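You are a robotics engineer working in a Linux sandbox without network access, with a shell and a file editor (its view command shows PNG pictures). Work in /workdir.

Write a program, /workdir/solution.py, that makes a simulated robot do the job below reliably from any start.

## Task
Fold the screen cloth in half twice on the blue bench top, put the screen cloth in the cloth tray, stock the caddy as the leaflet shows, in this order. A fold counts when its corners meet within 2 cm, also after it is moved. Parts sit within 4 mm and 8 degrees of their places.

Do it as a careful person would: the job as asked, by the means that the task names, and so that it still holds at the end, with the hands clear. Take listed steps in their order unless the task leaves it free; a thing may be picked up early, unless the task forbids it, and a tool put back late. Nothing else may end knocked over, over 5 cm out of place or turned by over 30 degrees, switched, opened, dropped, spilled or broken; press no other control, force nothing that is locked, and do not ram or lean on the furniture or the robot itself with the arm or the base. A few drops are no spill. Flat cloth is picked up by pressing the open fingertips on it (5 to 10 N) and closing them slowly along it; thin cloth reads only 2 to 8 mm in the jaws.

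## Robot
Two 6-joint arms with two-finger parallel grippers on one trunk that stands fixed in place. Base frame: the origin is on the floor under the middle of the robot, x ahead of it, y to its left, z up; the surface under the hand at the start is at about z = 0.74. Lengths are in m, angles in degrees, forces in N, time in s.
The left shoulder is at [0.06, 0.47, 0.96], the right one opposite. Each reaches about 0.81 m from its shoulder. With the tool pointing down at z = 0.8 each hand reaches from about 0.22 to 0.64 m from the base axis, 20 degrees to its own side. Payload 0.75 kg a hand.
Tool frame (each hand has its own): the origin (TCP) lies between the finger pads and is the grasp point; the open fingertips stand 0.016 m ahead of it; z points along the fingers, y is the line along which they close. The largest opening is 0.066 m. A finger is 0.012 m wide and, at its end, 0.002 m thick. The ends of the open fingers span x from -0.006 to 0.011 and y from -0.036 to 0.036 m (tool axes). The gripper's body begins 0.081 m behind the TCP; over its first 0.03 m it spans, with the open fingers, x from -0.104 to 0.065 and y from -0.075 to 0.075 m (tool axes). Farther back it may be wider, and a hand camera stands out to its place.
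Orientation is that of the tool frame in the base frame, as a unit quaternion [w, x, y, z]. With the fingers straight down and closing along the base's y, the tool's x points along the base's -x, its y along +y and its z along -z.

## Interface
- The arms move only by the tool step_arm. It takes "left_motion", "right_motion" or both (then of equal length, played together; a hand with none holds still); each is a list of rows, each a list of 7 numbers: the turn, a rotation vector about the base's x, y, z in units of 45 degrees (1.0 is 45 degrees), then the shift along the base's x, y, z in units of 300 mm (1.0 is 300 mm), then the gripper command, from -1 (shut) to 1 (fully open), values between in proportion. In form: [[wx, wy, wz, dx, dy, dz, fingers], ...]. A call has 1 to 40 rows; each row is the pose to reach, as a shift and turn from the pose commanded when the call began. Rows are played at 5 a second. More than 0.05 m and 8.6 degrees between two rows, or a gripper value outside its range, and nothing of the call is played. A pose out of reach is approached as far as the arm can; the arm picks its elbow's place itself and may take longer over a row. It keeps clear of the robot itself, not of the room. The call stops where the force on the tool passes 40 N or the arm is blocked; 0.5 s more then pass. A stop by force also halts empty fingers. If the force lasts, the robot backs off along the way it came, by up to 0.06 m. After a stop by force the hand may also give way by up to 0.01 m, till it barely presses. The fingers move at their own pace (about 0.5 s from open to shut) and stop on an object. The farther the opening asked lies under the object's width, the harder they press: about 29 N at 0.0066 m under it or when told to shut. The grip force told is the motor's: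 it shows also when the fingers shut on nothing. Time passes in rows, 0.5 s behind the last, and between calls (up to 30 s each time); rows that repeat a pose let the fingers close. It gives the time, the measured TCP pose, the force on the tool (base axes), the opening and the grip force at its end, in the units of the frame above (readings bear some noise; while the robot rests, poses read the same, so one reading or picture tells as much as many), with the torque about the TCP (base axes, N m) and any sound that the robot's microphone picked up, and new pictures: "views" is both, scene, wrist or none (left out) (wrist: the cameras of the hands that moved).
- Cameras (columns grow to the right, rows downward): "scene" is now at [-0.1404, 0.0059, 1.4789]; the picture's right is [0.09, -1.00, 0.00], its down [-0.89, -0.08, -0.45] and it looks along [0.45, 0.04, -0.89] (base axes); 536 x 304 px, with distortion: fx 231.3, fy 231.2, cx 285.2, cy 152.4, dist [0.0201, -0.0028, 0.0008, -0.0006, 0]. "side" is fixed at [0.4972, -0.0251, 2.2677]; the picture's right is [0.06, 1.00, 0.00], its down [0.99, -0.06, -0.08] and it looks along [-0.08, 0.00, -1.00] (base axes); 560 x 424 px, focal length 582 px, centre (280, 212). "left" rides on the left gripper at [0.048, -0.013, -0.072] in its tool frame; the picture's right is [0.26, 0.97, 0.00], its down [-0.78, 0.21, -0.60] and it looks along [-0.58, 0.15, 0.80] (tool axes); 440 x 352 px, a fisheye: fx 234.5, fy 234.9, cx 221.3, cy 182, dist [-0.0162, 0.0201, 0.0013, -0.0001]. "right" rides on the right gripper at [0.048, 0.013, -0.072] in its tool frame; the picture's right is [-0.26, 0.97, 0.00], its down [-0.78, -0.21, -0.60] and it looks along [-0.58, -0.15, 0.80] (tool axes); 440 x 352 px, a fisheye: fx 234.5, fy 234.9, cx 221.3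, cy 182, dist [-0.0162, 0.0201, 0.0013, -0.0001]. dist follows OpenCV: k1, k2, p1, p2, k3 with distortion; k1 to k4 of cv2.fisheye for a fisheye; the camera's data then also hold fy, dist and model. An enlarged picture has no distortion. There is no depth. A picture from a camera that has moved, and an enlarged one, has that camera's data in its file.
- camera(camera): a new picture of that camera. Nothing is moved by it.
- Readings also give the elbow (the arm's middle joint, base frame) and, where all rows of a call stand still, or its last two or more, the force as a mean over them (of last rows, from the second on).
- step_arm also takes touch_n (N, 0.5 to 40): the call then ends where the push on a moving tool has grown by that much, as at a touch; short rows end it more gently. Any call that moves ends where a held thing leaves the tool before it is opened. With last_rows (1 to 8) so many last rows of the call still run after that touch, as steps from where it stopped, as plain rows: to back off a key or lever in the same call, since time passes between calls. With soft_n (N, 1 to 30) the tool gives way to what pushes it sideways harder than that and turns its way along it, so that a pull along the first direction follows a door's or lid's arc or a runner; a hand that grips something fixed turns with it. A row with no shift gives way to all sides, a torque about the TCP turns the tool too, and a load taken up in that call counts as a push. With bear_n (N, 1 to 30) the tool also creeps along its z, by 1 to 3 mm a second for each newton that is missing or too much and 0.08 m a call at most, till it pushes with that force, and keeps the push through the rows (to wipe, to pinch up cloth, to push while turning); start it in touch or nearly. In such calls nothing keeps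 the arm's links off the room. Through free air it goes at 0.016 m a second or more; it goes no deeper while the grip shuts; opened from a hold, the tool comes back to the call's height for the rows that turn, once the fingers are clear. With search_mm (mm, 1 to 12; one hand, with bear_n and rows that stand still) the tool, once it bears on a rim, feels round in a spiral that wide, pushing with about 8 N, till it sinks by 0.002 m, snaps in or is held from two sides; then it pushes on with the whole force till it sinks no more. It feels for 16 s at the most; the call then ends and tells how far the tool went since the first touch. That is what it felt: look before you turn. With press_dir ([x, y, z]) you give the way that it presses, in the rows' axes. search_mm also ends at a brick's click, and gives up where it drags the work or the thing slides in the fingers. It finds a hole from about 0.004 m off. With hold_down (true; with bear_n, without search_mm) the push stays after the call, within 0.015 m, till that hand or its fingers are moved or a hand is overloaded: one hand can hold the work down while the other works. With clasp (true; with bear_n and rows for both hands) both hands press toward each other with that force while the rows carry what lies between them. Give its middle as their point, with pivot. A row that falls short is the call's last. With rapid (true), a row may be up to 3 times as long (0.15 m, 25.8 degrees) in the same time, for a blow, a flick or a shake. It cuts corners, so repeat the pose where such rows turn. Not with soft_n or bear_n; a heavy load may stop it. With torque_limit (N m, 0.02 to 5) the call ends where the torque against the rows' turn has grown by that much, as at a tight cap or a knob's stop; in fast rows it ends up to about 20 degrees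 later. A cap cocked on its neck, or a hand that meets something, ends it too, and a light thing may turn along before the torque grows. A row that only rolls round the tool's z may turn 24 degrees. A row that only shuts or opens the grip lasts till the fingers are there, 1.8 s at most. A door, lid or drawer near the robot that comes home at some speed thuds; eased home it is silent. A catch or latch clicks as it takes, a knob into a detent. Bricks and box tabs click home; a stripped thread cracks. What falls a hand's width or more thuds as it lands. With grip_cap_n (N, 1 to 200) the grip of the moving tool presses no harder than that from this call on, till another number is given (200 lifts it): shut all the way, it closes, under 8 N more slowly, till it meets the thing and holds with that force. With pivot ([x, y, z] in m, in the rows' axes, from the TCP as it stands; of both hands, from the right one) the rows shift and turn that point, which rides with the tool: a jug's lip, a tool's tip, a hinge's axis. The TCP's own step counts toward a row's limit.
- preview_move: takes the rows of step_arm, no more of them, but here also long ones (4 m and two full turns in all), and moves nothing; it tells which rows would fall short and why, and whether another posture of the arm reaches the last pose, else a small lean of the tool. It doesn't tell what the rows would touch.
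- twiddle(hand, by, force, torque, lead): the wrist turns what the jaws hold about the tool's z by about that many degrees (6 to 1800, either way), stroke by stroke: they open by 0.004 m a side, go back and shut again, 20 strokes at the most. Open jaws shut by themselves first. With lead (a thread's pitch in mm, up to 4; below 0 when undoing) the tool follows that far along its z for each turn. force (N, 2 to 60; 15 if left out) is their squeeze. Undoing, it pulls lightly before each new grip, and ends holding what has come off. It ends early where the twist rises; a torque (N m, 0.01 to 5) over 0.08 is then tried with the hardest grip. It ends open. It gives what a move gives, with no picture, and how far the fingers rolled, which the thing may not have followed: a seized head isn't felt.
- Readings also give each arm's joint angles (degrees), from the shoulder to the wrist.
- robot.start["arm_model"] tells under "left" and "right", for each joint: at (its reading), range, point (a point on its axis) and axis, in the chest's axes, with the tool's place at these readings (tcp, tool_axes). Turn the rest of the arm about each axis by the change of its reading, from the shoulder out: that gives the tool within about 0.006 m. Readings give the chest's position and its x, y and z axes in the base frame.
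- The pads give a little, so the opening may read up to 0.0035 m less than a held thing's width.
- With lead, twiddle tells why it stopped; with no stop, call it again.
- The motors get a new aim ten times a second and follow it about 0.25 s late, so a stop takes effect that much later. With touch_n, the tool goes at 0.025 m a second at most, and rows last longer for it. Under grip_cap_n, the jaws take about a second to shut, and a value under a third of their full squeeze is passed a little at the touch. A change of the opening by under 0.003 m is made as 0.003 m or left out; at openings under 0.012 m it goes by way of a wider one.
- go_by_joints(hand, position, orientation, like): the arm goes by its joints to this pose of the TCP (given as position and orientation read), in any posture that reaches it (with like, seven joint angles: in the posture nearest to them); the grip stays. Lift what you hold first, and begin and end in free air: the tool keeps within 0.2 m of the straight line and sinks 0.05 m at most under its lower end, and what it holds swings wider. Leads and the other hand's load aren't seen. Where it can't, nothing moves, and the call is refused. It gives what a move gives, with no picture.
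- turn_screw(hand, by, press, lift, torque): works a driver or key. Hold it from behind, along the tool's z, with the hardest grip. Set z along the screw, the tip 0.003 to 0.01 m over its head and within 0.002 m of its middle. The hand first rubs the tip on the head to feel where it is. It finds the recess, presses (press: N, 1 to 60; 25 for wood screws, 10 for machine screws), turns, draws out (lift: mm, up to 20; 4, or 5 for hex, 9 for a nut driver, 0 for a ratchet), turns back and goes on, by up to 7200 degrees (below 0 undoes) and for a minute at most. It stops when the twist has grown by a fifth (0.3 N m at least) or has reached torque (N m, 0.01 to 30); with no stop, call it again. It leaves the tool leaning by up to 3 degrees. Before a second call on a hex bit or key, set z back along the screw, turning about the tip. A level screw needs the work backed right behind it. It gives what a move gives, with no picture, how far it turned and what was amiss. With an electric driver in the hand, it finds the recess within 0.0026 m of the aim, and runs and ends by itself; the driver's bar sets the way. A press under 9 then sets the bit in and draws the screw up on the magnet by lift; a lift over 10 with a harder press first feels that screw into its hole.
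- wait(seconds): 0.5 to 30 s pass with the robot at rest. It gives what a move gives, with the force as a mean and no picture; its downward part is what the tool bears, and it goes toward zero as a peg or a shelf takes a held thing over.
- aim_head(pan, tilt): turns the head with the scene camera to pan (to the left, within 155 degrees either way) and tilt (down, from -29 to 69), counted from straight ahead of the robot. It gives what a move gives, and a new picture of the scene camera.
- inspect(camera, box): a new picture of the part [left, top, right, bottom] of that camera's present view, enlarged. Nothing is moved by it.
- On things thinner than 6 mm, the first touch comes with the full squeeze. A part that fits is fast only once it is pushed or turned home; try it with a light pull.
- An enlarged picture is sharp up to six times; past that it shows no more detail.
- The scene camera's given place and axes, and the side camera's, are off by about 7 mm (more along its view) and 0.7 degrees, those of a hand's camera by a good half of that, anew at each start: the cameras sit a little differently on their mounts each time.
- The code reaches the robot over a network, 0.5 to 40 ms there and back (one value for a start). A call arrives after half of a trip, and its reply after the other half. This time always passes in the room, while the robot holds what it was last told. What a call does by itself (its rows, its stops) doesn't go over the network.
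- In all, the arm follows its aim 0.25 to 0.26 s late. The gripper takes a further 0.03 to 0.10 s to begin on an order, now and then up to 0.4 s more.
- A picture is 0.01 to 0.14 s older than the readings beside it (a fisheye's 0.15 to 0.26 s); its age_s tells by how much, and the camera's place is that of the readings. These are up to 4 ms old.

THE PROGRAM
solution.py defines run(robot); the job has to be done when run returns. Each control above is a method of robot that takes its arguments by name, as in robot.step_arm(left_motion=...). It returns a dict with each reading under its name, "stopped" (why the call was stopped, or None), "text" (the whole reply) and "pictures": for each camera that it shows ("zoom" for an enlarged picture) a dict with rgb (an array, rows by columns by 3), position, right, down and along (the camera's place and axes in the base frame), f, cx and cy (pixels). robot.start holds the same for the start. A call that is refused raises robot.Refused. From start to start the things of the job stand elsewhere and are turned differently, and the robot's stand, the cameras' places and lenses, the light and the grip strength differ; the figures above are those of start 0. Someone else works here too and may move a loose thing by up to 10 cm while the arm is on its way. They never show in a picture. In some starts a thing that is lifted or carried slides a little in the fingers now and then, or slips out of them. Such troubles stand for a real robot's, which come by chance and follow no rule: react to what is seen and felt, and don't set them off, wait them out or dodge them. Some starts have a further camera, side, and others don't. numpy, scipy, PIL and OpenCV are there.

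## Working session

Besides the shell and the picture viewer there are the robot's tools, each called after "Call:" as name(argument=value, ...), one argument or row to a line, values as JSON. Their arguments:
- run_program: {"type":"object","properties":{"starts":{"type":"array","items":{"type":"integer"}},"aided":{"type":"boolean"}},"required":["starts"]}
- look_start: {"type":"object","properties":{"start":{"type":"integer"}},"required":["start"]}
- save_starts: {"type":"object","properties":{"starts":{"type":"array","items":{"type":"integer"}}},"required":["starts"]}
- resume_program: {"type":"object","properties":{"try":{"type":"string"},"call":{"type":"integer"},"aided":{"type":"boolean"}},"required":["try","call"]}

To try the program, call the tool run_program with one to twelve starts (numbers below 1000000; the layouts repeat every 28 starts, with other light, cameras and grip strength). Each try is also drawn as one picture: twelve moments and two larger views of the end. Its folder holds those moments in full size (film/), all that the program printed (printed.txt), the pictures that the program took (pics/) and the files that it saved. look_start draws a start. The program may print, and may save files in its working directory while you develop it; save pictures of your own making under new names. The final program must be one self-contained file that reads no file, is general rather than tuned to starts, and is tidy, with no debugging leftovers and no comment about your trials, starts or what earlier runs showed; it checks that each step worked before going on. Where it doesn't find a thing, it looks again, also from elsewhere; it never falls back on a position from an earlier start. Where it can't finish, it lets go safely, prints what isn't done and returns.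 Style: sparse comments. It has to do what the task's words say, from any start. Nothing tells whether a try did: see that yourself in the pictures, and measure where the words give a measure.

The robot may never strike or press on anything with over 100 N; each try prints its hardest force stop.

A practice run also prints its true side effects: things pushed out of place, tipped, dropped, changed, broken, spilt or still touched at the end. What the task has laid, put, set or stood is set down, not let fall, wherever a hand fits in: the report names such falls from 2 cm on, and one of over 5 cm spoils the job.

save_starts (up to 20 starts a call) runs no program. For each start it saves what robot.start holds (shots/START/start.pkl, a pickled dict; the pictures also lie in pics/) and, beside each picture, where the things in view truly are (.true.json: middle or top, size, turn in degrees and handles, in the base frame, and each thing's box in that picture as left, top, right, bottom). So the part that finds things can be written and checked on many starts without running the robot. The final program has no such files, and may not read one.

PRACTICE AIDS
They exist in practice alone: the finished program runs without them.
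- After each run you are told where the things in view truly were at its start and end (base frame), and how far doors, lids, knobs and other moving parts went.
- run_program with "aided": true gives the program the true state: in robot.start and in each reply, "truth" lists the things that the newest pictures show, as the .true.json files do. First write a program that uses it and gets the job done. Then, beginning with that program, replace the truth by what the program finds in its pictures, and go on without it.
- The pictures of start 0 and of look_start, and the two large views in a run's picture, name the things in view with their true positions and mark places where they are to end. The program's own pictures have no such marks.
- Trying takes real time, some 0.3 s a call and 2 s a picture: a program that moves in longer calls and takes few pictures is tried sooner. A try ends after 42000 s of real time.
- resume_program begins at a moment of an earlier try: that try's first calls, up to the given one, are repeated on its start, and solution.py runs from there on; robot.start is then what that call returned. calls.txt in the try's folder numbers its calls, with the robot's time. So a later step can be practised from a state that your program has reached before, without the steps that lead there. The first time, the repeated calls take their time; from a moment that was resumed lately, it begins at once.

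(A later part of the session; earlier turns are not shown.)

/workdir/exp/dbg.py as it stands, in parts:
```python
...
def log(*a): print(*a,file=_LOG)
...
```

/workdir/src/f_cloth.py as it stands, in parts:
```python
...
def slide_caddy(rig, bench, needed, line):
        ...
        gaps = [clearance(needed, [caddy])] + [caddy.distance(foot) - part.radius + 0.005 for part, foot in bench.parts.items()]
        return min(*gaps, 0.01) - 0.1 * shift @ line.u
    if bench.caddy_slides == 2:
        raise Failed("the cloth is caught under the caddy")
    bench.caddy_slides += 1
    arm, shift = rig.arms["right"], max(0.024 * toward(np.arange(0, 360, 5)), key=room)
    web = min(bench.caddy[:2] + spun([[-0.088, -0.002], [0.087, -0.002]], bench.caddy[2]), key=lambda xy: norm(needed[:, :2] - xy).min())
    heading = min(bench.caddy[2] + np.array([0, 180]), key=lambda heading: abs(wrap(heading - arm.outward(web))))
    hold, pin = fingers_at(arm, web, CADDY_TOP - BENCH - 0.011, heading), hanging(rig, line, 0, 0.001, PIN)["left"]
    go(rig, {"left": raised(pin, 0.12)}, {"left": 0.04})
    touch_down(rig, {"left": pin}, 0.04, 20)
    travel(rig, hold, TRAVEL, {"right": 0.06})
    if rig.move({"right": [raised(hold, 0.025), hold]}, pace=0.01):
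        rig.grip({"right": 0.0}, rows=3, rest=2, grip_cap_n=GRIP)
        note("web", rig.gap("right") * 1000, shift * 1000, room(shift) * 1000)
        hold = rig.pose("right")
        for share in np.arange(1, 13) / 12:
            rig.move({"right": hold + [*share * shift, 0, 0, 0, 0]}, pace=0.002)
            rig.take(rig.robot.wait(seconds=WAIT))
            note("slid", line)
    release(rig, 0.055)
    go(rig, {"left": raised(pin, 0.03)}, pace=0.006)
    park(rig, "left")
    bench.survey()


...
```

```bash
cd /workdir; for s in 249 333 277 361 305 389; do echo "=== $s"; grep -E "^N web" runs/323_start$s/log.txt; grep "^slid" runs/323_start$s/log.txt | sed -n '3p;6p;9p;12p' | cut -c1-150; grep -E "^N (plan|near|lifted|pinch)|^C |^R " runs/323_start$s/log.txt | grep -v -E "^C (tap|land|slid|far)" | cut -c1-130; done
```

```text
=== 249
N web #44 23.2 [ -0. -24.] 12.4
slid 0.2 20 [-196.   -69.5] cloth [ 287.  171.  287. -126.  581. -127.  584.  168.] caddy [ 480. -254.] 74.0
slid 0.2 20 [-199.9  -70. ] cloth [ 287.  171.  286. -127.  581. -128.  584.  167.] caddy [ 481. -258.] 74.0
slid 0.2 20 [-206.8  -71.2] cloth [ 288.  170.  289. -128.  582. -129.  583.  165.] caddy [ 482. -264.] 74.0
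slid 0.2 20 [-216.2  -71.7] cloth [ 288.  170.  289. -128.  582. -129.  583.  165.] caddy [ 482. -273.] 74.0
N plan #91 [407.   95.7] -3.2 18.7 []
N pinch #112 [0.0023, 0.0023] [-0. -1.] [-2.6 -0.7] -0.0 1.2
C f1 #121 (6 4 2) (5 7 2) c3,c2 (146 67) (-151 63) [-150.1   71.9] [154.7  72.8] [nan 0.3]
N near #125 [-150.9   72.4] -13.4
C f1 #131 (6 4 2) (-2 -2 13) c3,c2 (146 67) (-121 59) 13.3
N lifted #136 2.7
C take #138 (4 6 1) (1 -5 13) c3,c2 (146 67) (-70 56) 2.7 0.0
C held #144 (5 5 2) (-31 -17 34) (-32 -12 22) max 53 top 35 c3 (146 67 0) [-37.1 -23.5]
C f2 #153 (4 5 2) (24 -7 0) (4 -16 10) max 25 top 24 c3 (146 67 0) 
C first #164 (5 5 2) (25 -5 0) (10 -8 7) max 26 top 20 c3 (146 67 0) [169.5  73. ] [-12.3 -11.5]
C seen #176 (5 6 1) (26 -4 0) (8 0 4) max 27 top 18 c3 (145 67 0) [170.   73.7] [-13.5  -6.5] 14.0 4.0
C hold #192 (5 6 2) (26 -4 0) (8 0 3) max 27 top 24 c3 (49 67 0) [-52.9   4.9] 3.8
C down #195 (5 6 2) (26 -4 0) (10 3 2) max 26 top 53 c3 (49 54 4) 3.4
C first #206 (5 6 2) (25 -3 0) (9 3 2) max 25 top 26 c3 (47 54 4) [72.5 64.5] [-13.8  -3. ]
C seen #216 (4 5 1) (25 -4 0) (9 2 2) max 25 top 25 c3 (47 53 4) [72.  62.8] [-14.3  -3.3] 8.4 8.6
R cloth max 25 xy 25 off (-9 30 4) | parts true [-185.2  -28.8] z-29 t0 true [-164.9  191.2] z-29 t0 true [-236.1 -212.8] z-29 t0 
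=== 333
N web #43 23.0 [ -0. -24.] 12.4
slid 0.2 20 [-195.8  -70. ] cloth [ 287.  171.  289. -127.  583. -126.  584.  168.] caddy [ 483. -253.] 75.0
slid 0.2 20 [-200.5  -69.1] cloth [ 288.  170.  290. -129.  579. -131.  584.  166.] caddy [ 482. -258.] 75.0
slid 0.2 20 [-205.9  -67.4] cloth [ 288.  170.  290. -129.  578. -132.  584.  164.] caddy [ 481. -263.] 75.0
slid 0.2 20 [-218.2  -70.1] cloth [ 288.  170.  290. -129.  578. -132.  584.  164.] caddy [ 484. -275.] 75.0
N plan #90 [407.   89.8] -3.2 19.0 []
N pinch #105 [0.0057, 0.0055] [0.3 0.1] [-1.9 -0.4] -0.0 1.9
C f1 #114 (6 3 2) (5 4 2) c3,c2 (150 68) (-148 65) [-147.1   71. ] [157.8  72. ] [nan 2.4]
N near #118 [-147.8   70.3] -6.6
C f1 #124 (6 4 2) (-1 2 27) c3,c2 (149 68) (-123 67) 13.0
N lifted #129 2.9
C take #131 (5 4 2) (1 -1 32) c3,c2 (149 68) (-70 64) 2.9 0.0
C held #137 (5 4 2) (-28 -7 42) (-31 -5 11) max 53 top 43 c3 (149 68 0) [-35.8 -20.4]
C f2 #146 (5 4 2) (9 -0 3) (0 -4 18) max 19 top 19 c3 (149 68 0) 
C first #159 (5 4 2) (9 -0 3) (3 -4 15) max 16 top 19 c3 (149 68 0) [156.9  73.6] [ -5.5 -10. ]
C seen #170 (5 4 2) (9 -0 3) (3 -3 15) max 16 top 18 c3 (149 68 0) [157.2  73.6] [-5.7 -9.8] 2.5 6.2
C hold #186 (5 4 2) (9 -1 3) (1 -2 15) max 15 top 33 c3 (66 68 0) [-47.6   4.7] 12.0
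C down #189 (4 2 2) (6 -3 3) (-2 -2 16) max 16 top 49 c3 (63 60 4) 4.0
C first #200 (4 2 2) (6 -3 3) (-3 -2 16) max 16 top 24 c3 (61 60 4) [67.8 65.5] [-9.8 -6. ]
C seen #211 (4 3 2) (7 -2 3) (-1 -2 15) max 15 top 24 c3 (60 59 4) [67.3 64.8] [-7.3 -2.8] 1.5 6.6
R cloth max 15 xy 8 off (-6 24 4) | parts true [-186.6  -26.1] z-29 t0 true [-168.2  194.2] z-29 t0 true [-236.5 -210.7] z-29 t0 t
=== 277
N web #45 23.0 [ -0. -24.] 12.4
slid 0.2 12 [-194.9  -71.1] cloth [ 287.  172.  287. -126.  582. -125.  584.  168.] caddy [ 481. -253.] 74.0
slid 0.2 12 [-199.4  -71. ] cloth [ 287.  170.  292. -130.  580. -130.  584.  167.] caddy [ 480. -257.] 74.0
slid 0.2 12 [-205.1  -69.7] cloth [ 287.  170.  291. -130.  579. -132.  583.  164.] caddy [ 479. -262.] 74.0
slid 0.2 12 [-217.3  -71.8] cloth [ 287.  170.  291. -130.  580. -131.  583.  164.] caddy [ 482. -274.] 74.0
N plan #92 [407.   95.8] -3.2 18.7 []
N pinch #106 [0.0024, 0.0026] [ 0.6 -0.3] [-1.3 -1.6] -0.0 2.3
C f1 #115 (6 6 2) (4 5 2) c3,c2 (148 66) (-150 63) [-148.9   69.6] [154.8  73.2] [ nan -0.8]
N near #119 [-148.8   68.6] -8.2
C f1 #125 (2 8 1) (-4 -0 22) c3,c2 (148 67) (-123 62) 12.1
N lifted #133 5.1
C take #135 (2 8 1) (-1 -4 30) c3,c2 (148 67) (-71 64) 5.1 0.0
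C held #141 (2 8 2) (-30 -4 41) (-29 0 12) max 51 top 42 c3 (148 66 0) [-31.5 -20.9]
C f2 #150 (2 8 1) (10 2 5) (-2 -1 17) max 19 top 21 c3 (148 66 0) 
C first #161 (2 8 1) (10 2 4) (-2 -0 15) max 17 top 21 c3 (148 67 0) [156.7  75.3] [-10.7  -9.5]
C seen #172 (2 8 1) (9 2 4) (-2 -0 14) max 16 top 21 c3 (148 67 0) [156.7  75.8] [-10.5  -9.5] 5.8 7.9
C hold #188 (3 8 1) (10 2 4) (-4 2 15) max 18 top 23 c3 (65 64 0) [-49.3   5.6] 10.7
C down #191 (3 5 2) (8 0 4) (-12 2 16) max 23 top 36 c3 (76 64 4) 9.9
C first #202 (4 5 2) (9 0 4) (-11 2 15) max 23 top 25 c3 (75 64 4) [84.  73.3] [-19.5  -5.5]
C seen #213 (4 5 2) (9 0 4) (-11 2 15) max 23 top 24 c3 (75 64 4) [84.8 73.5] [-20.  -6.] 3.5 17.6
C pinched #220 (4 5 2) (-17 1 8) (-29 -6 51) max 60 top 56 c3 (70 63 4) 10.4
C drawn #235 (3 5 2) (4 3 4) (-7 3 21) max 22 top 26 c3 (71 63 4) [76.8 74. ] [-12.3  -8.3]
C seen #245 (4 5 2) (7 3 3) (-5 5 13) max 16 top 24 c3 (71 62 4) [78.8 72.8] [-10.3  -3.5] 3.5 8.0
R cloth max 16 xy 12 off (-1 14 4) | parts true [-184.2  -27.8] z-29 t0 true [-164.9  192.2] z-29 t0 true [-236.1 -211.8] z-29 t0 
=== 361
N web #44 22.9 [ -0. -24.] 12.4
slid 0.2 12 [-194.7  -68.6] cloth [ 287.  172.  287. -126.  584. -124.  584.  168.] caddy [ 482. -251.] 75.0
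slid 0.2 12 [-201.2  -69.1] cloth [ 288.  170.  289. -129.  584. -127.  584.  167.] caddy [ 482. -257.] 75.0
slid 0.2 12 [-211.1  -71.3] cloth [ 288.  169.  290. -129.  583. -129.  583.  165.] caddy [ 483. -267.] 74.0
slid 0.2 12 [-219.   -71.1] cloth [ 288.  169.  290. -129.  583. -129.  583.  165.] caddy [ 484. -274.] 74.0
N plan #91 [407.   90.2] -3.2 19.0 []
N pinch #107 [0.0024, 0.0039] [-1.3 -0.6] [-2.7 -0. ] -0.0 2.6
C f1 #116 (4 12 0) (3 9 2) c3,c2 (153 57) (-145 61) [-144.9   71. ] [158.7  70.6] [nan 1.1]
N near #120 [-145.4   70. ] -11.2
C f1 #126 (4 12 0) (-6 7 4) c3,c2 (153 57) (-117 59) 12.7
N lifted #131 6.9
C take #133 (4 12 0) (-0 9 7) c3,c2 (153 57) (-68 60) 6.9 0.0
C held #139 (4 12 1) (-32 9 15) (-32 1 8) max 39 top 27 c3 (153 57 0) [-32.8 -22.6]
C f2 #148 (3 12 1) (2 9 17) (-5 3 17) max 20 top 33 c3 (153 57 0) 
C first #159 (4 12 1) (6 9 12) (-5 4 15) max 19 top 32 c3 (153 57 0) [157.2  71.1] [ -9.7 -11.8]
C seen #170 (4 12 1) (6 9 12) (-4 4 15) max 18 top 32 c3 (153 57 0) [156.9  71.3] [ -9.2 -11.5] 0.0 11.3
C hold #186 (3 12 1) (5 9 12) (-6 6 14) max 17 top 24 c3 (70 59 0) [-44.2   2.9] 5.8
C down #189 (5 11 1) (8 8 11) (-5 9 15) max 18 top 42 c3 (71 42 4) 3.4
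C first #200 (5 11 1) (8 8 11) (-5 9 15) max 18 top 25 c3 (71 42 4) [78.  59.3] [-12.3  -6.3]
C seen #211 (5 10 1) (8 7 11) (-5 8 14) max 17 top 25 c3 (71 42 4) [77.8 57.5] [-11.8  -6. ] 0.0 11.8
R cloth max 17 xy 13 off (-16 15 4) | parts true [-186.2  -26.8] z-29 t0 true [-165.9  193.2] z-29 t0 true [-237.1 -210.8] z-29 t0
=== 305
N web #45 23.0 [ -0. -24.] 12.4
slid 0.04 15 [-194.8  -69.5] cloth [ 287.  172.  287. -126.  583. -125.  584.  168.] caddy [ 482. -253.] 75.0
slid 0.04 15 [-201.3  -70. ] cloth [ 288.  170.  291. -127.  584. -127.  583.  167.] caddy [ 482. -259.] 74.0
slid 0.04 15 [-208.8  -72. ] cloth [ 289.  170.  293. -128.  582. -130.  582.  164.] caddy [ 484. -265.] 74.0
slid 0.04 15 [-214.9  -71.1] cloth [ 289.  170.  293. -128.  582. -130.  582.  164.] caddy [ 483. -272.] 74.0
N plan #92 [407.   86.6] -3.2 19.2 []
N pinch #106 [0.0024, 0.0026] [-0.1 -0.3] [-2.3 -0.5] -0.0 1.7
C f1 #115 (5 5 2) (5 3 2) c3,c2 (153 60) (-145 67) [-144.9   70.9] [159.2  66.3] [nan 5.5]
N near #119 [-145.5   69.7] -6.5
C f1 #127 (3 5 1) (-3 -1 12) c3,c2 (152 61) (-120 66) 12.8
N lifted #132 7.4
C take #134 (3 6 1) (-2 2 15) c3,c2 (152 61) (-67 65) 7.4 0.0
C held #140 (3 5 1) (-33 1 24) (-32 0 10) max 43 top 28 c3 (152 61 0) [-33.3 -18.6]
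C f2 #149 (3 7 1) (4 3 11) (-2 -0 17) max 18 top 18 c3 (152 60 0) 
C first #159 (3 6 1) (5 2 9) (0 -1 15) max 16 top 17 c3 (152 61 0) [156.4  67.7] [-5.2 -9.3]
C seen #170 (3 6 1) (5 2 9) (0 0 15) max 16 top 17 c3 (152 61 0) [156.4  67.2] [-5.5 -8. ] 0.5 6.0
C hold #186 (3 6 1) (5 2 8) (-3 2 15) max 16 top 23 c3 (70 68 0) [-45.9   4.2] 13.1
C down #189 (3 5 1) (4 1 8) (-10 5 16) max 20 top 38 c3 (79 57 4) 10.2
C first #200 (3 5 1) (4 2 8) (-10 5 15) max 19 top 22 c3 (79 57 4) [83.8 67.5] [-13.5  -1.3]
C seen #211 (3 4 1) (5 1 8) (-8 4 14) max 17 top 22 c3 (78 57 4) [83.5 66.3] [-12.8  -1. ] 0.3 13.2
R cloth max 17 xy 13 off (-4 8 4) | parts true [-186.2  -29.8] z-29 t0 true [-165.9  190.2] z-29 t0 true [-237.1 -213.8] z-29 t0 t
=== 389
N web #47 23.0 [ -0. -24.] 12.4
slid 0.04 15 [-192.5  -70.8] cloth [ 287.  171.  287. -126.  580. -128.  584.  168.] caddy [ 481. -252.] 75.0
slid 0.04 15 [-198.7  -69.9] cloth [ 287.  171.  287. -126.  578. -130.  584.  166.] caddy [ 480. -258.] 74.0
slid 0.04 15 [-204.2  -70.5] cloth [ 288.  171.  288. -126.  578. -131.  584.  165.] caddy [ 479. -263.] 73.0
slid 0.04 15 [-215.4  -72.9] cloth [ 288.  171.  288. -126.  578. -131.  584.  165.] caddy [ 482. -273.] 74.0
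N plan #94 [407.   88.8] -3.2 19.0 []
N pinch #108 [0.0049, 0.006] [ 0.4 -0.4] [-2.4 -1.1] -0.0 1.5
C f1 #117 (6 7 1) (5 7 2) c3,c2 (151 57) (-147 62) [-146.5   70.9] [157.8  66.1] [nan 5.5]
N near #121 [-146.7   69.4] -10.7
C f1 #128 (5 8 1) (2 -7 17) c3,c2 (151 57) (-115 59) 12.7
N lifted #133 1.8
C take #135 (3 9 1) (65 19 70) c3,c2 (151 57) (-133 32) 1.8 1.0
C f1 #139 (3 9 1) (5 8 7) c3,c2 (151 57) (-143 59) 0.0
N near #142 [-146.7   69.4] -7.0
C f1 #150 (3 9 1) (-4 12 2) c3,c2 (151 57) (-118 56) 11.4
N lifted #155 2.5
C take #157 (3 9 1) (-1 15 5) c3,c2 (151 57) (-71 47) 2.5 0.0
C held #163 (2 9 2) (-32 -2 30) (-31 -17 25) max 48 top 31 c3 (151 57 0) [-35.5 -23.8]
C f2 #172 (2 9 1) (-2 4 3) (-11 -3 14) max 22 top 24 c3 (151 57 0) 
C first #183 (2 9 1) (-3 5 3) (-11 -1 10) max 19 top 24 c3 (151 57 0) [153.   68.7] [-11.7 -10.3]
C seen #193 (2 9 1) (-3 5 3) (-12 1 6) max 17 top 24 c3 (151 57 0) [154.   69.5] [-13.   -7.5] 0.0 13.2
C hold #209 (3 10 1) (-0 6 3) (-10 4 6) max 16 top 28 c3 (69 65 0) [-46.4   6.2] 3.8
C down #212 (2 7 1) (-0 3 3) (-11 3 10) max 16 top 36 c3 (77 56 4) 3.4
C first #223 (2 8 1) (-0 4 3) (-10 4 10) max 16 top 30 c3 (73 56 4) [75.5 68.3] [-13.8  -6. ]
C seen #234 (2 8 2) (-0 3 3) (-10 4 8) max 14 top 30 c3 (73 56 4) [75.8 67.8] [-12.   -4.5] 0.0 12.0
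R cloth max 14 xy 13 off (-9 13 4) | parts true [-185.2  -28.8] z-29 t0 true [-164.9  191.2] z-29 t0 true [-236.1 -212.8] z-29 t0 
```

```bash
cd /workdir && sed -i 's/0.001, PIN)/0.001, 0.2)/; s/seconds=WAIT/seconds=15/' src/f_cloth.py
```

```text
(no output)
```

```bash
cd /workdir && cat > tools/f1s.py <<'E'
import glob,re,sys,numpy as np
rows=[]
for d in sorted(glob.glob('/workdir/runs/*_start*')):
    r=int(d.split('/')[-1].split('_')[0])
    if r<int(sys.argv[1]): continue
    try: L=open(d+'/log.txt').read().split('\n')
    except: continue
    f1=[l for l in L if l.startswith('C f1')]; R=[l for l in L if l.startswith('R cloth')]; P=[l for l in L if l.startswith('N pinch')]
    if not(f1 and R and P): continue
    g=[list(map(float,x.split())) for x in re.findall(r'\(([^)]*)\)',f1[0])]
    tk=[l for l in L if l.startswith('C take')]; lf=[float(l.split()[3]) for l in L if l.startswith('N lifted')]
    if not tk: continue
    t=[list(map(float,x.split())) for x in re.findall(r'\(([^)]*)\)',tk[-1])]
    se=[l for l in L if l.startswith('C seen')]
    e=[list(map(float,x.split())) for x in re.findall(r'\(([^)]*)\)',se[-1])][:3] if se else None
    pg=re.findall(r'\[([^\]]*)\]',P[-1]); 
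    rows.append((d.split('/')[-1],g[0],g[1],t[0],lf,float(R[0].split()[3]),float(R[0].split()[5]),e,sum(l.startswith('C pinched') for l in L),pg))
rows.sort(key=lambda r:r[2][1])
for r in rows: print(r[0].replace('_start',':'),'far',*['%3.0f'%x for x in r[1][:2]],'near',*['%3.0f'%x for x in r[2][:2]],'take',*['%3.0f'%x for x in r[3][:2]],'%-18s'%r[4],'max %2.0f xy %2.0f'%r[5:7],'cor',r[8],'*' if r[5]>=20 else ' ',r[7] and ' '.join('(%s)'%' '.join('%.0f'%x for x in c) for c in r[7]))
E
python3 tools/f1s.py 278
```

```text
321:613 far  -5   4 near  -8 -31 take  -6   5 [2.0]              max 33 xy 32 cor 1 * (-8 -14 17) (-14 -29 9) (-14 -1 10)
292:549 far   2  12 near  -1   1 take   1  13 [8.3]              max 16 xy 10 cor 0   (2 10 1) (5 6 8) (-4 9 12)
292:551 far   2   9 near  -1   1 take -10  24 [10.5, 3.9]        max 27 xy 25 cor 0 * (-11 23 0) (-1 15 14) (-17 16 13)
297:559 far   4   8 near   2   1 take   3   8 [3.8]              max 15 xy  6 cor 0   (4 5 2) (4 3 12) (-0 2 15)
279:521 far   4   5 near   3   2 take  -3  10 [4.2]              max 16 xy 11 cor 0   (0 7 1) (1 7 10) (-8 8 12)
279:522 far   4   4 near   3   2 take   3   5 [4.6]              max 15 xy  9 cor 0   (2 3 2) (5 -3 10) (-1 -5 14)
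279:523 far   4   6 near   2   2 take   5   7 [3.1]              max 42 xy 42 cor 2 * (4 3 1) (-12 -3 3) (27 12 2)
291:519 far   5   5 near   4   2 take   4   5 [4.6]              max 15 xy  5 cor 0   (2 3 2) (3 -2 12) (0 -2 15)
297:561 far   3   4 near   2   2 take   3   4 [4.2]              max 16 xy  6 cor 0   (4 1 2) (3 -3 13) (-0 -3 16)
297:563 far   6   4 near   3   2 take   4   4 [4.4]              max 15 xy  7 cor 0   (5 3 2) (6 1 12) (-1 1 15)
311:524 far   4   7 near   3   2 take   4   7 [7.8]              max 16 xy 12 cor 1   (3 4 2) (7 -1 8) (-4 3 15)
311:537 far   4   3 near   3   2 take   3   3 [5.3]              max 15 xy  4 cor 0   (3 2 2) (4 -2 12) (1 -2 15)
311:548 far   5   3 near   3   2 take   4   3 [4.2]              max 15 xy  8 cor 0   (3 2 2) (5 -1 11) (-3 -0 15)
311:577 far   4   3 near   3   2 take   4   3 [6.1]              max 15 xy  6 cor 0   (1 2 2) (4 -3 11) (-2 -2 15)
279:526 far   4   8 near   3   3 take  -4  15 [10.5, 4.1]        max 19 xy 15 cor 0   (1 11 0) (10 -1 12) (1 4 6)
279:528 far   4   3 near   2   3 take   1   5 [5.0]              max 15 xy  9 cor 0   (2 3 2) (4 -0 11) (-5 1 14)
279:530 far   4   5 near   2   3 take -14  17 [4.1]              max 23 xy 23 cor 1 * (-14 -0 4) (8 5 9) (-5 12 17)
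279:531 far   5   5 near   4   3 take   3   6 [7.7]              max 14 xy 10 cor 0   (3 4 2) (8 0 8) (-2 2 14)
291:480 far   4   6 near   3   3 take   4   6 [11.0, 5.0]        max 18 xy 12 cor 0   (3 5 2) (4 4 10) (-8 6 15)
291:525 far   2   5 near   1   3 take   2   5 [7.6]              max 13 xy 12 cor 1   (4 2 2) (4 2 10) (-8 2 7)
291:530 far   4   5 near   3   3 take   4   5 [4.1]              max 16 xy  8 cor 0   (3 3 2) (4 1 11) (-4 2 15)
297:551 far   5   3 near   3   3 take   5   3 [7.9]              max 15 xy  5 cor 0   (3 3 2) (5 -0 10) (1 -1 15)
297:552 far   4   5 near   2   3 take   2   6 [7.8]              max 15 xy  7 cor 0   (4 3 2) (5 -1 9) (-1 -2 15)
300:587 far   3   6 near   2   3 take   1   7 [7.2]              max 18 xy 12 cor 0   (1 6 1) (4 9 9) (-5 11 14)
311:587 far   3   6 near   1   3 take   3   7 [4.3]              max 15 xy  4 cor 0   (2 4 2) (4 0 11) (1 0 15)
311:599 far   2   7 near   1   3 take  -1   8 [4.7]              max 19 xy 16 cor 0   (1 7 1) (6 3 12) (-9 7 15)
323:305 far   5   5 near   5   3 take   3   6 [7.4]              max 17 xy 13 cor 0   (3 4 1) (5 1 8) (-8 4 14)
278:480 far   4   8 near   2   4 take  -0  10 [4.7]              max 17 xy 12 cor 0   (1 8 1) (4 3 12) (-8 3 15)
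278:498 far   5   6 near   3   4 take   2   8 [3.0]              max 16 xy  8 cor 1   (4 3 2) (8 -2 3) (1 -0 16)
278:511 far   3   7 near   2   4 take   2   8 [4.3]              max 19 xy 14 cor 0   (4 5 1) (6 1 12) (-8 3 16)
278:519 far   4   6 near   4   4 take   3   5 [7.1]              max 17 xy 10 cor 0   (3 3 2) (7 -4 8) (1 -7 15)
279:524 far   6   3 near   5   4 take   6   3 [5.6]              max 22 xy 15 cor 0 * (1 5 1) (13 8 8) (13 7 16)
279:525 far   3   8 near   2   4 take  -4  13 [4.6]              max 21 xy 14 cor 0 * (0 9 1) (4 8 11) (-10 10 15)
279:533 far   5   3 near   2   4 take   0   5 [4.2]              max 17 xy 13 cor 0   (2 3 2) (5 1 11) (-8 3 15)
292:547 far   5   5 near   4   4 take   5   5 [4.3]              max 16 xy 12 cor 0   (4 5 2) (11 4 11) (0 7 14)
292:550 far   5   5 near   3   4 take   2   7 [4.9]              max 15 xy  7 cor 0   (3 4 2) (5 -2 11) (1 -3 15)
300:577 far   4   4 near   3   4 take   3   4 [5.4]              max 15 xy  6 cor 0   (3 3 2) (2 -1 11) (-1 -1 15)
311:553 far   3  10 near   1   4 take   1  11 [7.7, 3.8]         max 18 xy 14 cor 0   (0 10 1) (7 1 13) (-7 2 15)
311:579 far   4   3 near   2   4 take   2   4 [4.0]              max 19 xy 12 cor 0   (3 3 2) (5 -4 13) (-7 -4 16)
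311:593 far   5   6 near   4   4 take   4   6 [4.6]              max 18 xy 11 cor 0   (2 5 1) (7 -5 13) (1 -5 16)
323:333 far   6   3 near   5   4 take   5   4 [2.9]              max 15 xy  8 cor 0   (4 3 2) (7 -2 3) (-1 -2 15)
278:463 far   5   7 near   5   5 take   1  10 [3.6]              max 18 xy 16 cor 0   (1 10 1) (8 9 9) (-8 10 13)
291:506 far   7   4 near   5   5 take  -1  10 [0.0, 2.3]         max 14 xy 14 cor 1   (3 4 2) (-5 -1 3) (9 -3 6)
291:524 far   5   5 near   4   5 take   4   6 [3.4]              max 35 xy 35 cor 1 * (3 4 1) (32 14 1) (30 17 2)
291:537 far   6   4 near   5   5 take   6   4 [2.7]              max 21 xy 21 cor 0 * (3 2 2) (11 -17 6) (4 -15 7)
291:539 far   4  11 near   3   5 take   4  11 [5.6]              max 20 xy 15 cor 0 * (2 9 1) (4 8 8) (-11 10 14)
292:511 far   6   4 near   4   5 take   2   7 [6.1]              max 14 xy  7 cor 0   (2 4 2) (7 0 10) (-0 1 14)
292:537 far   3  10 near   3   5 take   1  13 [7.0]              max 16 xy  9 cor 1   (3 7 1) (5 3 10) (-4 6 14)
292:539 far   5   5 near   4   5 take   5   5 [4.2]              max 15 xy 10 cor 0   (2 3 2) (6 -6 11) (-3 -3 14)
292:546 far  20  17 near   2   5 take  20  17 [2.9]              max 14 xy  6 cor 0   (4 2 2) (6 -0 3) (1 -1 14)
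292:548 far   4   6 near   3   5 take   2   8 [2.9]              max 16 xy  7 cor 0   (3 5 2) (7 0 3) (1 -2 16)
292:554 far   5   7 near   4   5 take   3   9 [4.3]              max 15 xy  6 cor 0   (2 5 2) (4 4 12) (1 3 15)
297:560 far   4   7 near   3   5 take   3   9 [4.8]              max 14 xy  7 cor 0   (4 4 2) (6 0 11) (1 -2 14)
297:564 far   4   7 near   3   5 take   3   8 [4.3]              max 14 xy  6 cor 0   (2 5 1) (4 -1 11) (0 0 14)
311:594 far   3  10 near   3   5 take   3  10 [4.3]              max 17 xy 12 cor 0   (3 6 1) (10 -4 13) (2 -2 15)
323:277 far   6   6 near   4   5 take   2   8 [5.1]              max 16 xy 12 cor 1   (4 5 2) (7 3 3) (-5 5 13)
278:477 far   5   6 near   4   6 take   2   8 [4.3]              max 16 xy 13 cor 0   (3 5 2) (10 -1 13) (-3 1 15)
278:504 far   5   4 near   3   6 take   5   4 [5.1]              max 18 xy 12 cor 0   (3 3 2) (6 -8 11) (1 -9 15)
278:506 far   5   8 near   4   6 take   1  10 [0.0, 10.1, 2.5]   max 29 xy 28 cor 0 * (-10 13 0) (18 8 2) (5 6 2)
291:511 far   4   7 near   2   6 take   2   7 [4.3]              max 20 xy 15 cor 0 * (2 5 1) (4 2 12) (-11 3 16)
291:513 far   6   3 near   5   6 take   5   4 [2.8]              max 13 xy  4 cor 0   (2 3 2) (4 -1 3) (0 0 13)
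291:523 far   4   6 near   2   6 take   3   7 [4.8]              max 17 xy 10 cor 0   (3 5 1) (3 4 12) (-7 4 15)
292:553 far   6   7 near   4   6 take   4   8 [2.9]              max 16 xy  8 cor 0   (4 3 2) (6 -1 3) (-2 -2 16)
297:506 far   4   9 near   2   6 take   2  10 [5.1]              max 18 xy 11 cor 0   (-1 9 1) (7 9 11) (5 10 14)
297:555 far   5   6 near   4   6 take  -0  10 [4.2]              max 16 xy  8 cor 0   (3 6 1) (3 3 13) (-3 1 15)
297:558 far   4   3 near   4   6 take   4   4 [7.0]              max 16 xy  7 cor 0   (5 1 2) (5 -3 9) (1 -5 15)
300:579 far   5   7 near   3   6 take   3   7 [5.0]              max 19 xy 16 cor 0   (3 4 1) (6 -2 12) (-9 2 15)
311:597 far   4   6 near   4   6 take   4   7 [4.8]              max 17 xy 14 cor 0   (3 5 2) (7 -1 11) (-7 1 15)
292:524 far   6   6 near   5   7 take   1  10 [2.4]              max  9 xy  8 cor 0   (2 6 1) (3 3 3) (-4 7 3)
297:556 far   5   8 near   4   7 take   2   8 [4.3]              max 18 xy 14 cor 0   (2 6 2) (5 2 11) (-9 4 15)
311:600 far   5   6 near   4   7 take   2   7 [4.1]              max 24 xy 15 cor 0 * None
323:249 far   6   4 near   5   7 take   4   6 [2.7]              max 25 xy 25 cor 0 * (4 5 1) (25 -4 0) (9 2 2)
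323:389 far   6   7 near   5   7 take   3   9 [1.8, 2.5]         max 14 xy 13 cor 0   (2 8 2) (-0 3 3) (-10 4 8)
278:484 far   3  10 near   3   8 take   2  11 [4.2]              max 18 xy 10 cor 0   (2 8 1) (7 -1 13) (1 -2 16)
279:527 far   4   7 near   4   8 take   4   8 [3.8]              max 16 xy 11 cor 1   (3 6 1) (7 8 11) (1 7 14)
291:528 far   4   9 near   3   8 take   3   9 [4.9]              max 17 xy 10 cor 0   (3 6 1) (5 0 12) (-5 2 15)
278:430 far   5   7 near   4   9 take   4   8 [5.4]              max 14 xy  9 cor 1   (4 4 2) (9 0 11) (3 -2 11)
278:474 far   4   4 near   4   9 take   4   5 [4.6]              max 19 xy 13 cor 0   (2 4 2) (6 -6 12) (-4 -7 16)
278:513 far   8   4 near   7   9 take   4   7 [2.5]              max 16 xy 16 cor 0   (2 6 2) (16 4 0) (4 7 7)
297:532 far   5   7 near   3   9 take   4   7 [4.9]              max 18 xy 16 cor 0   (4 6 1) (8 2 11) (-8 5 15)
300:575 far   6   6 near   5   9 take   4   7 [5.0]              max 15 xy  7 cor 0   (2 3 2) (3 1 11) (-0 -4 14)
321:501 far   8   7 near   6   9 take  -8  25 [2.4]              max 44 xy 43 cor 1 * (-5 24 0) (-1 40 0) (-17 40 4)
321:585 far   6   8 near   5   9 take   1  12 [2.2, 9.7, 9.2, 2.6] max 28 xy 28 cor 2 * (-1 11 0) (-6 27 0) (-12 25 5)
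323:361 far   4  12 near   3   9 take   4  12 [6.9]              max 17 xy 13 cor 0   (5 10 1) (8 7 11) (-5 8 14)
279:532 far   7   6 near   4  10 take   6   7 [10.6, 3.0]        max 17 xy 14 cor 0   (6 4 2) (9 3 3) (-5 4 12)
321:221 far   7   5 near   4  10 take   5   6 [4.8]              max 15 xy  8 cor 0   (4 4 2) (6 1 11) (-2 1 15)
```

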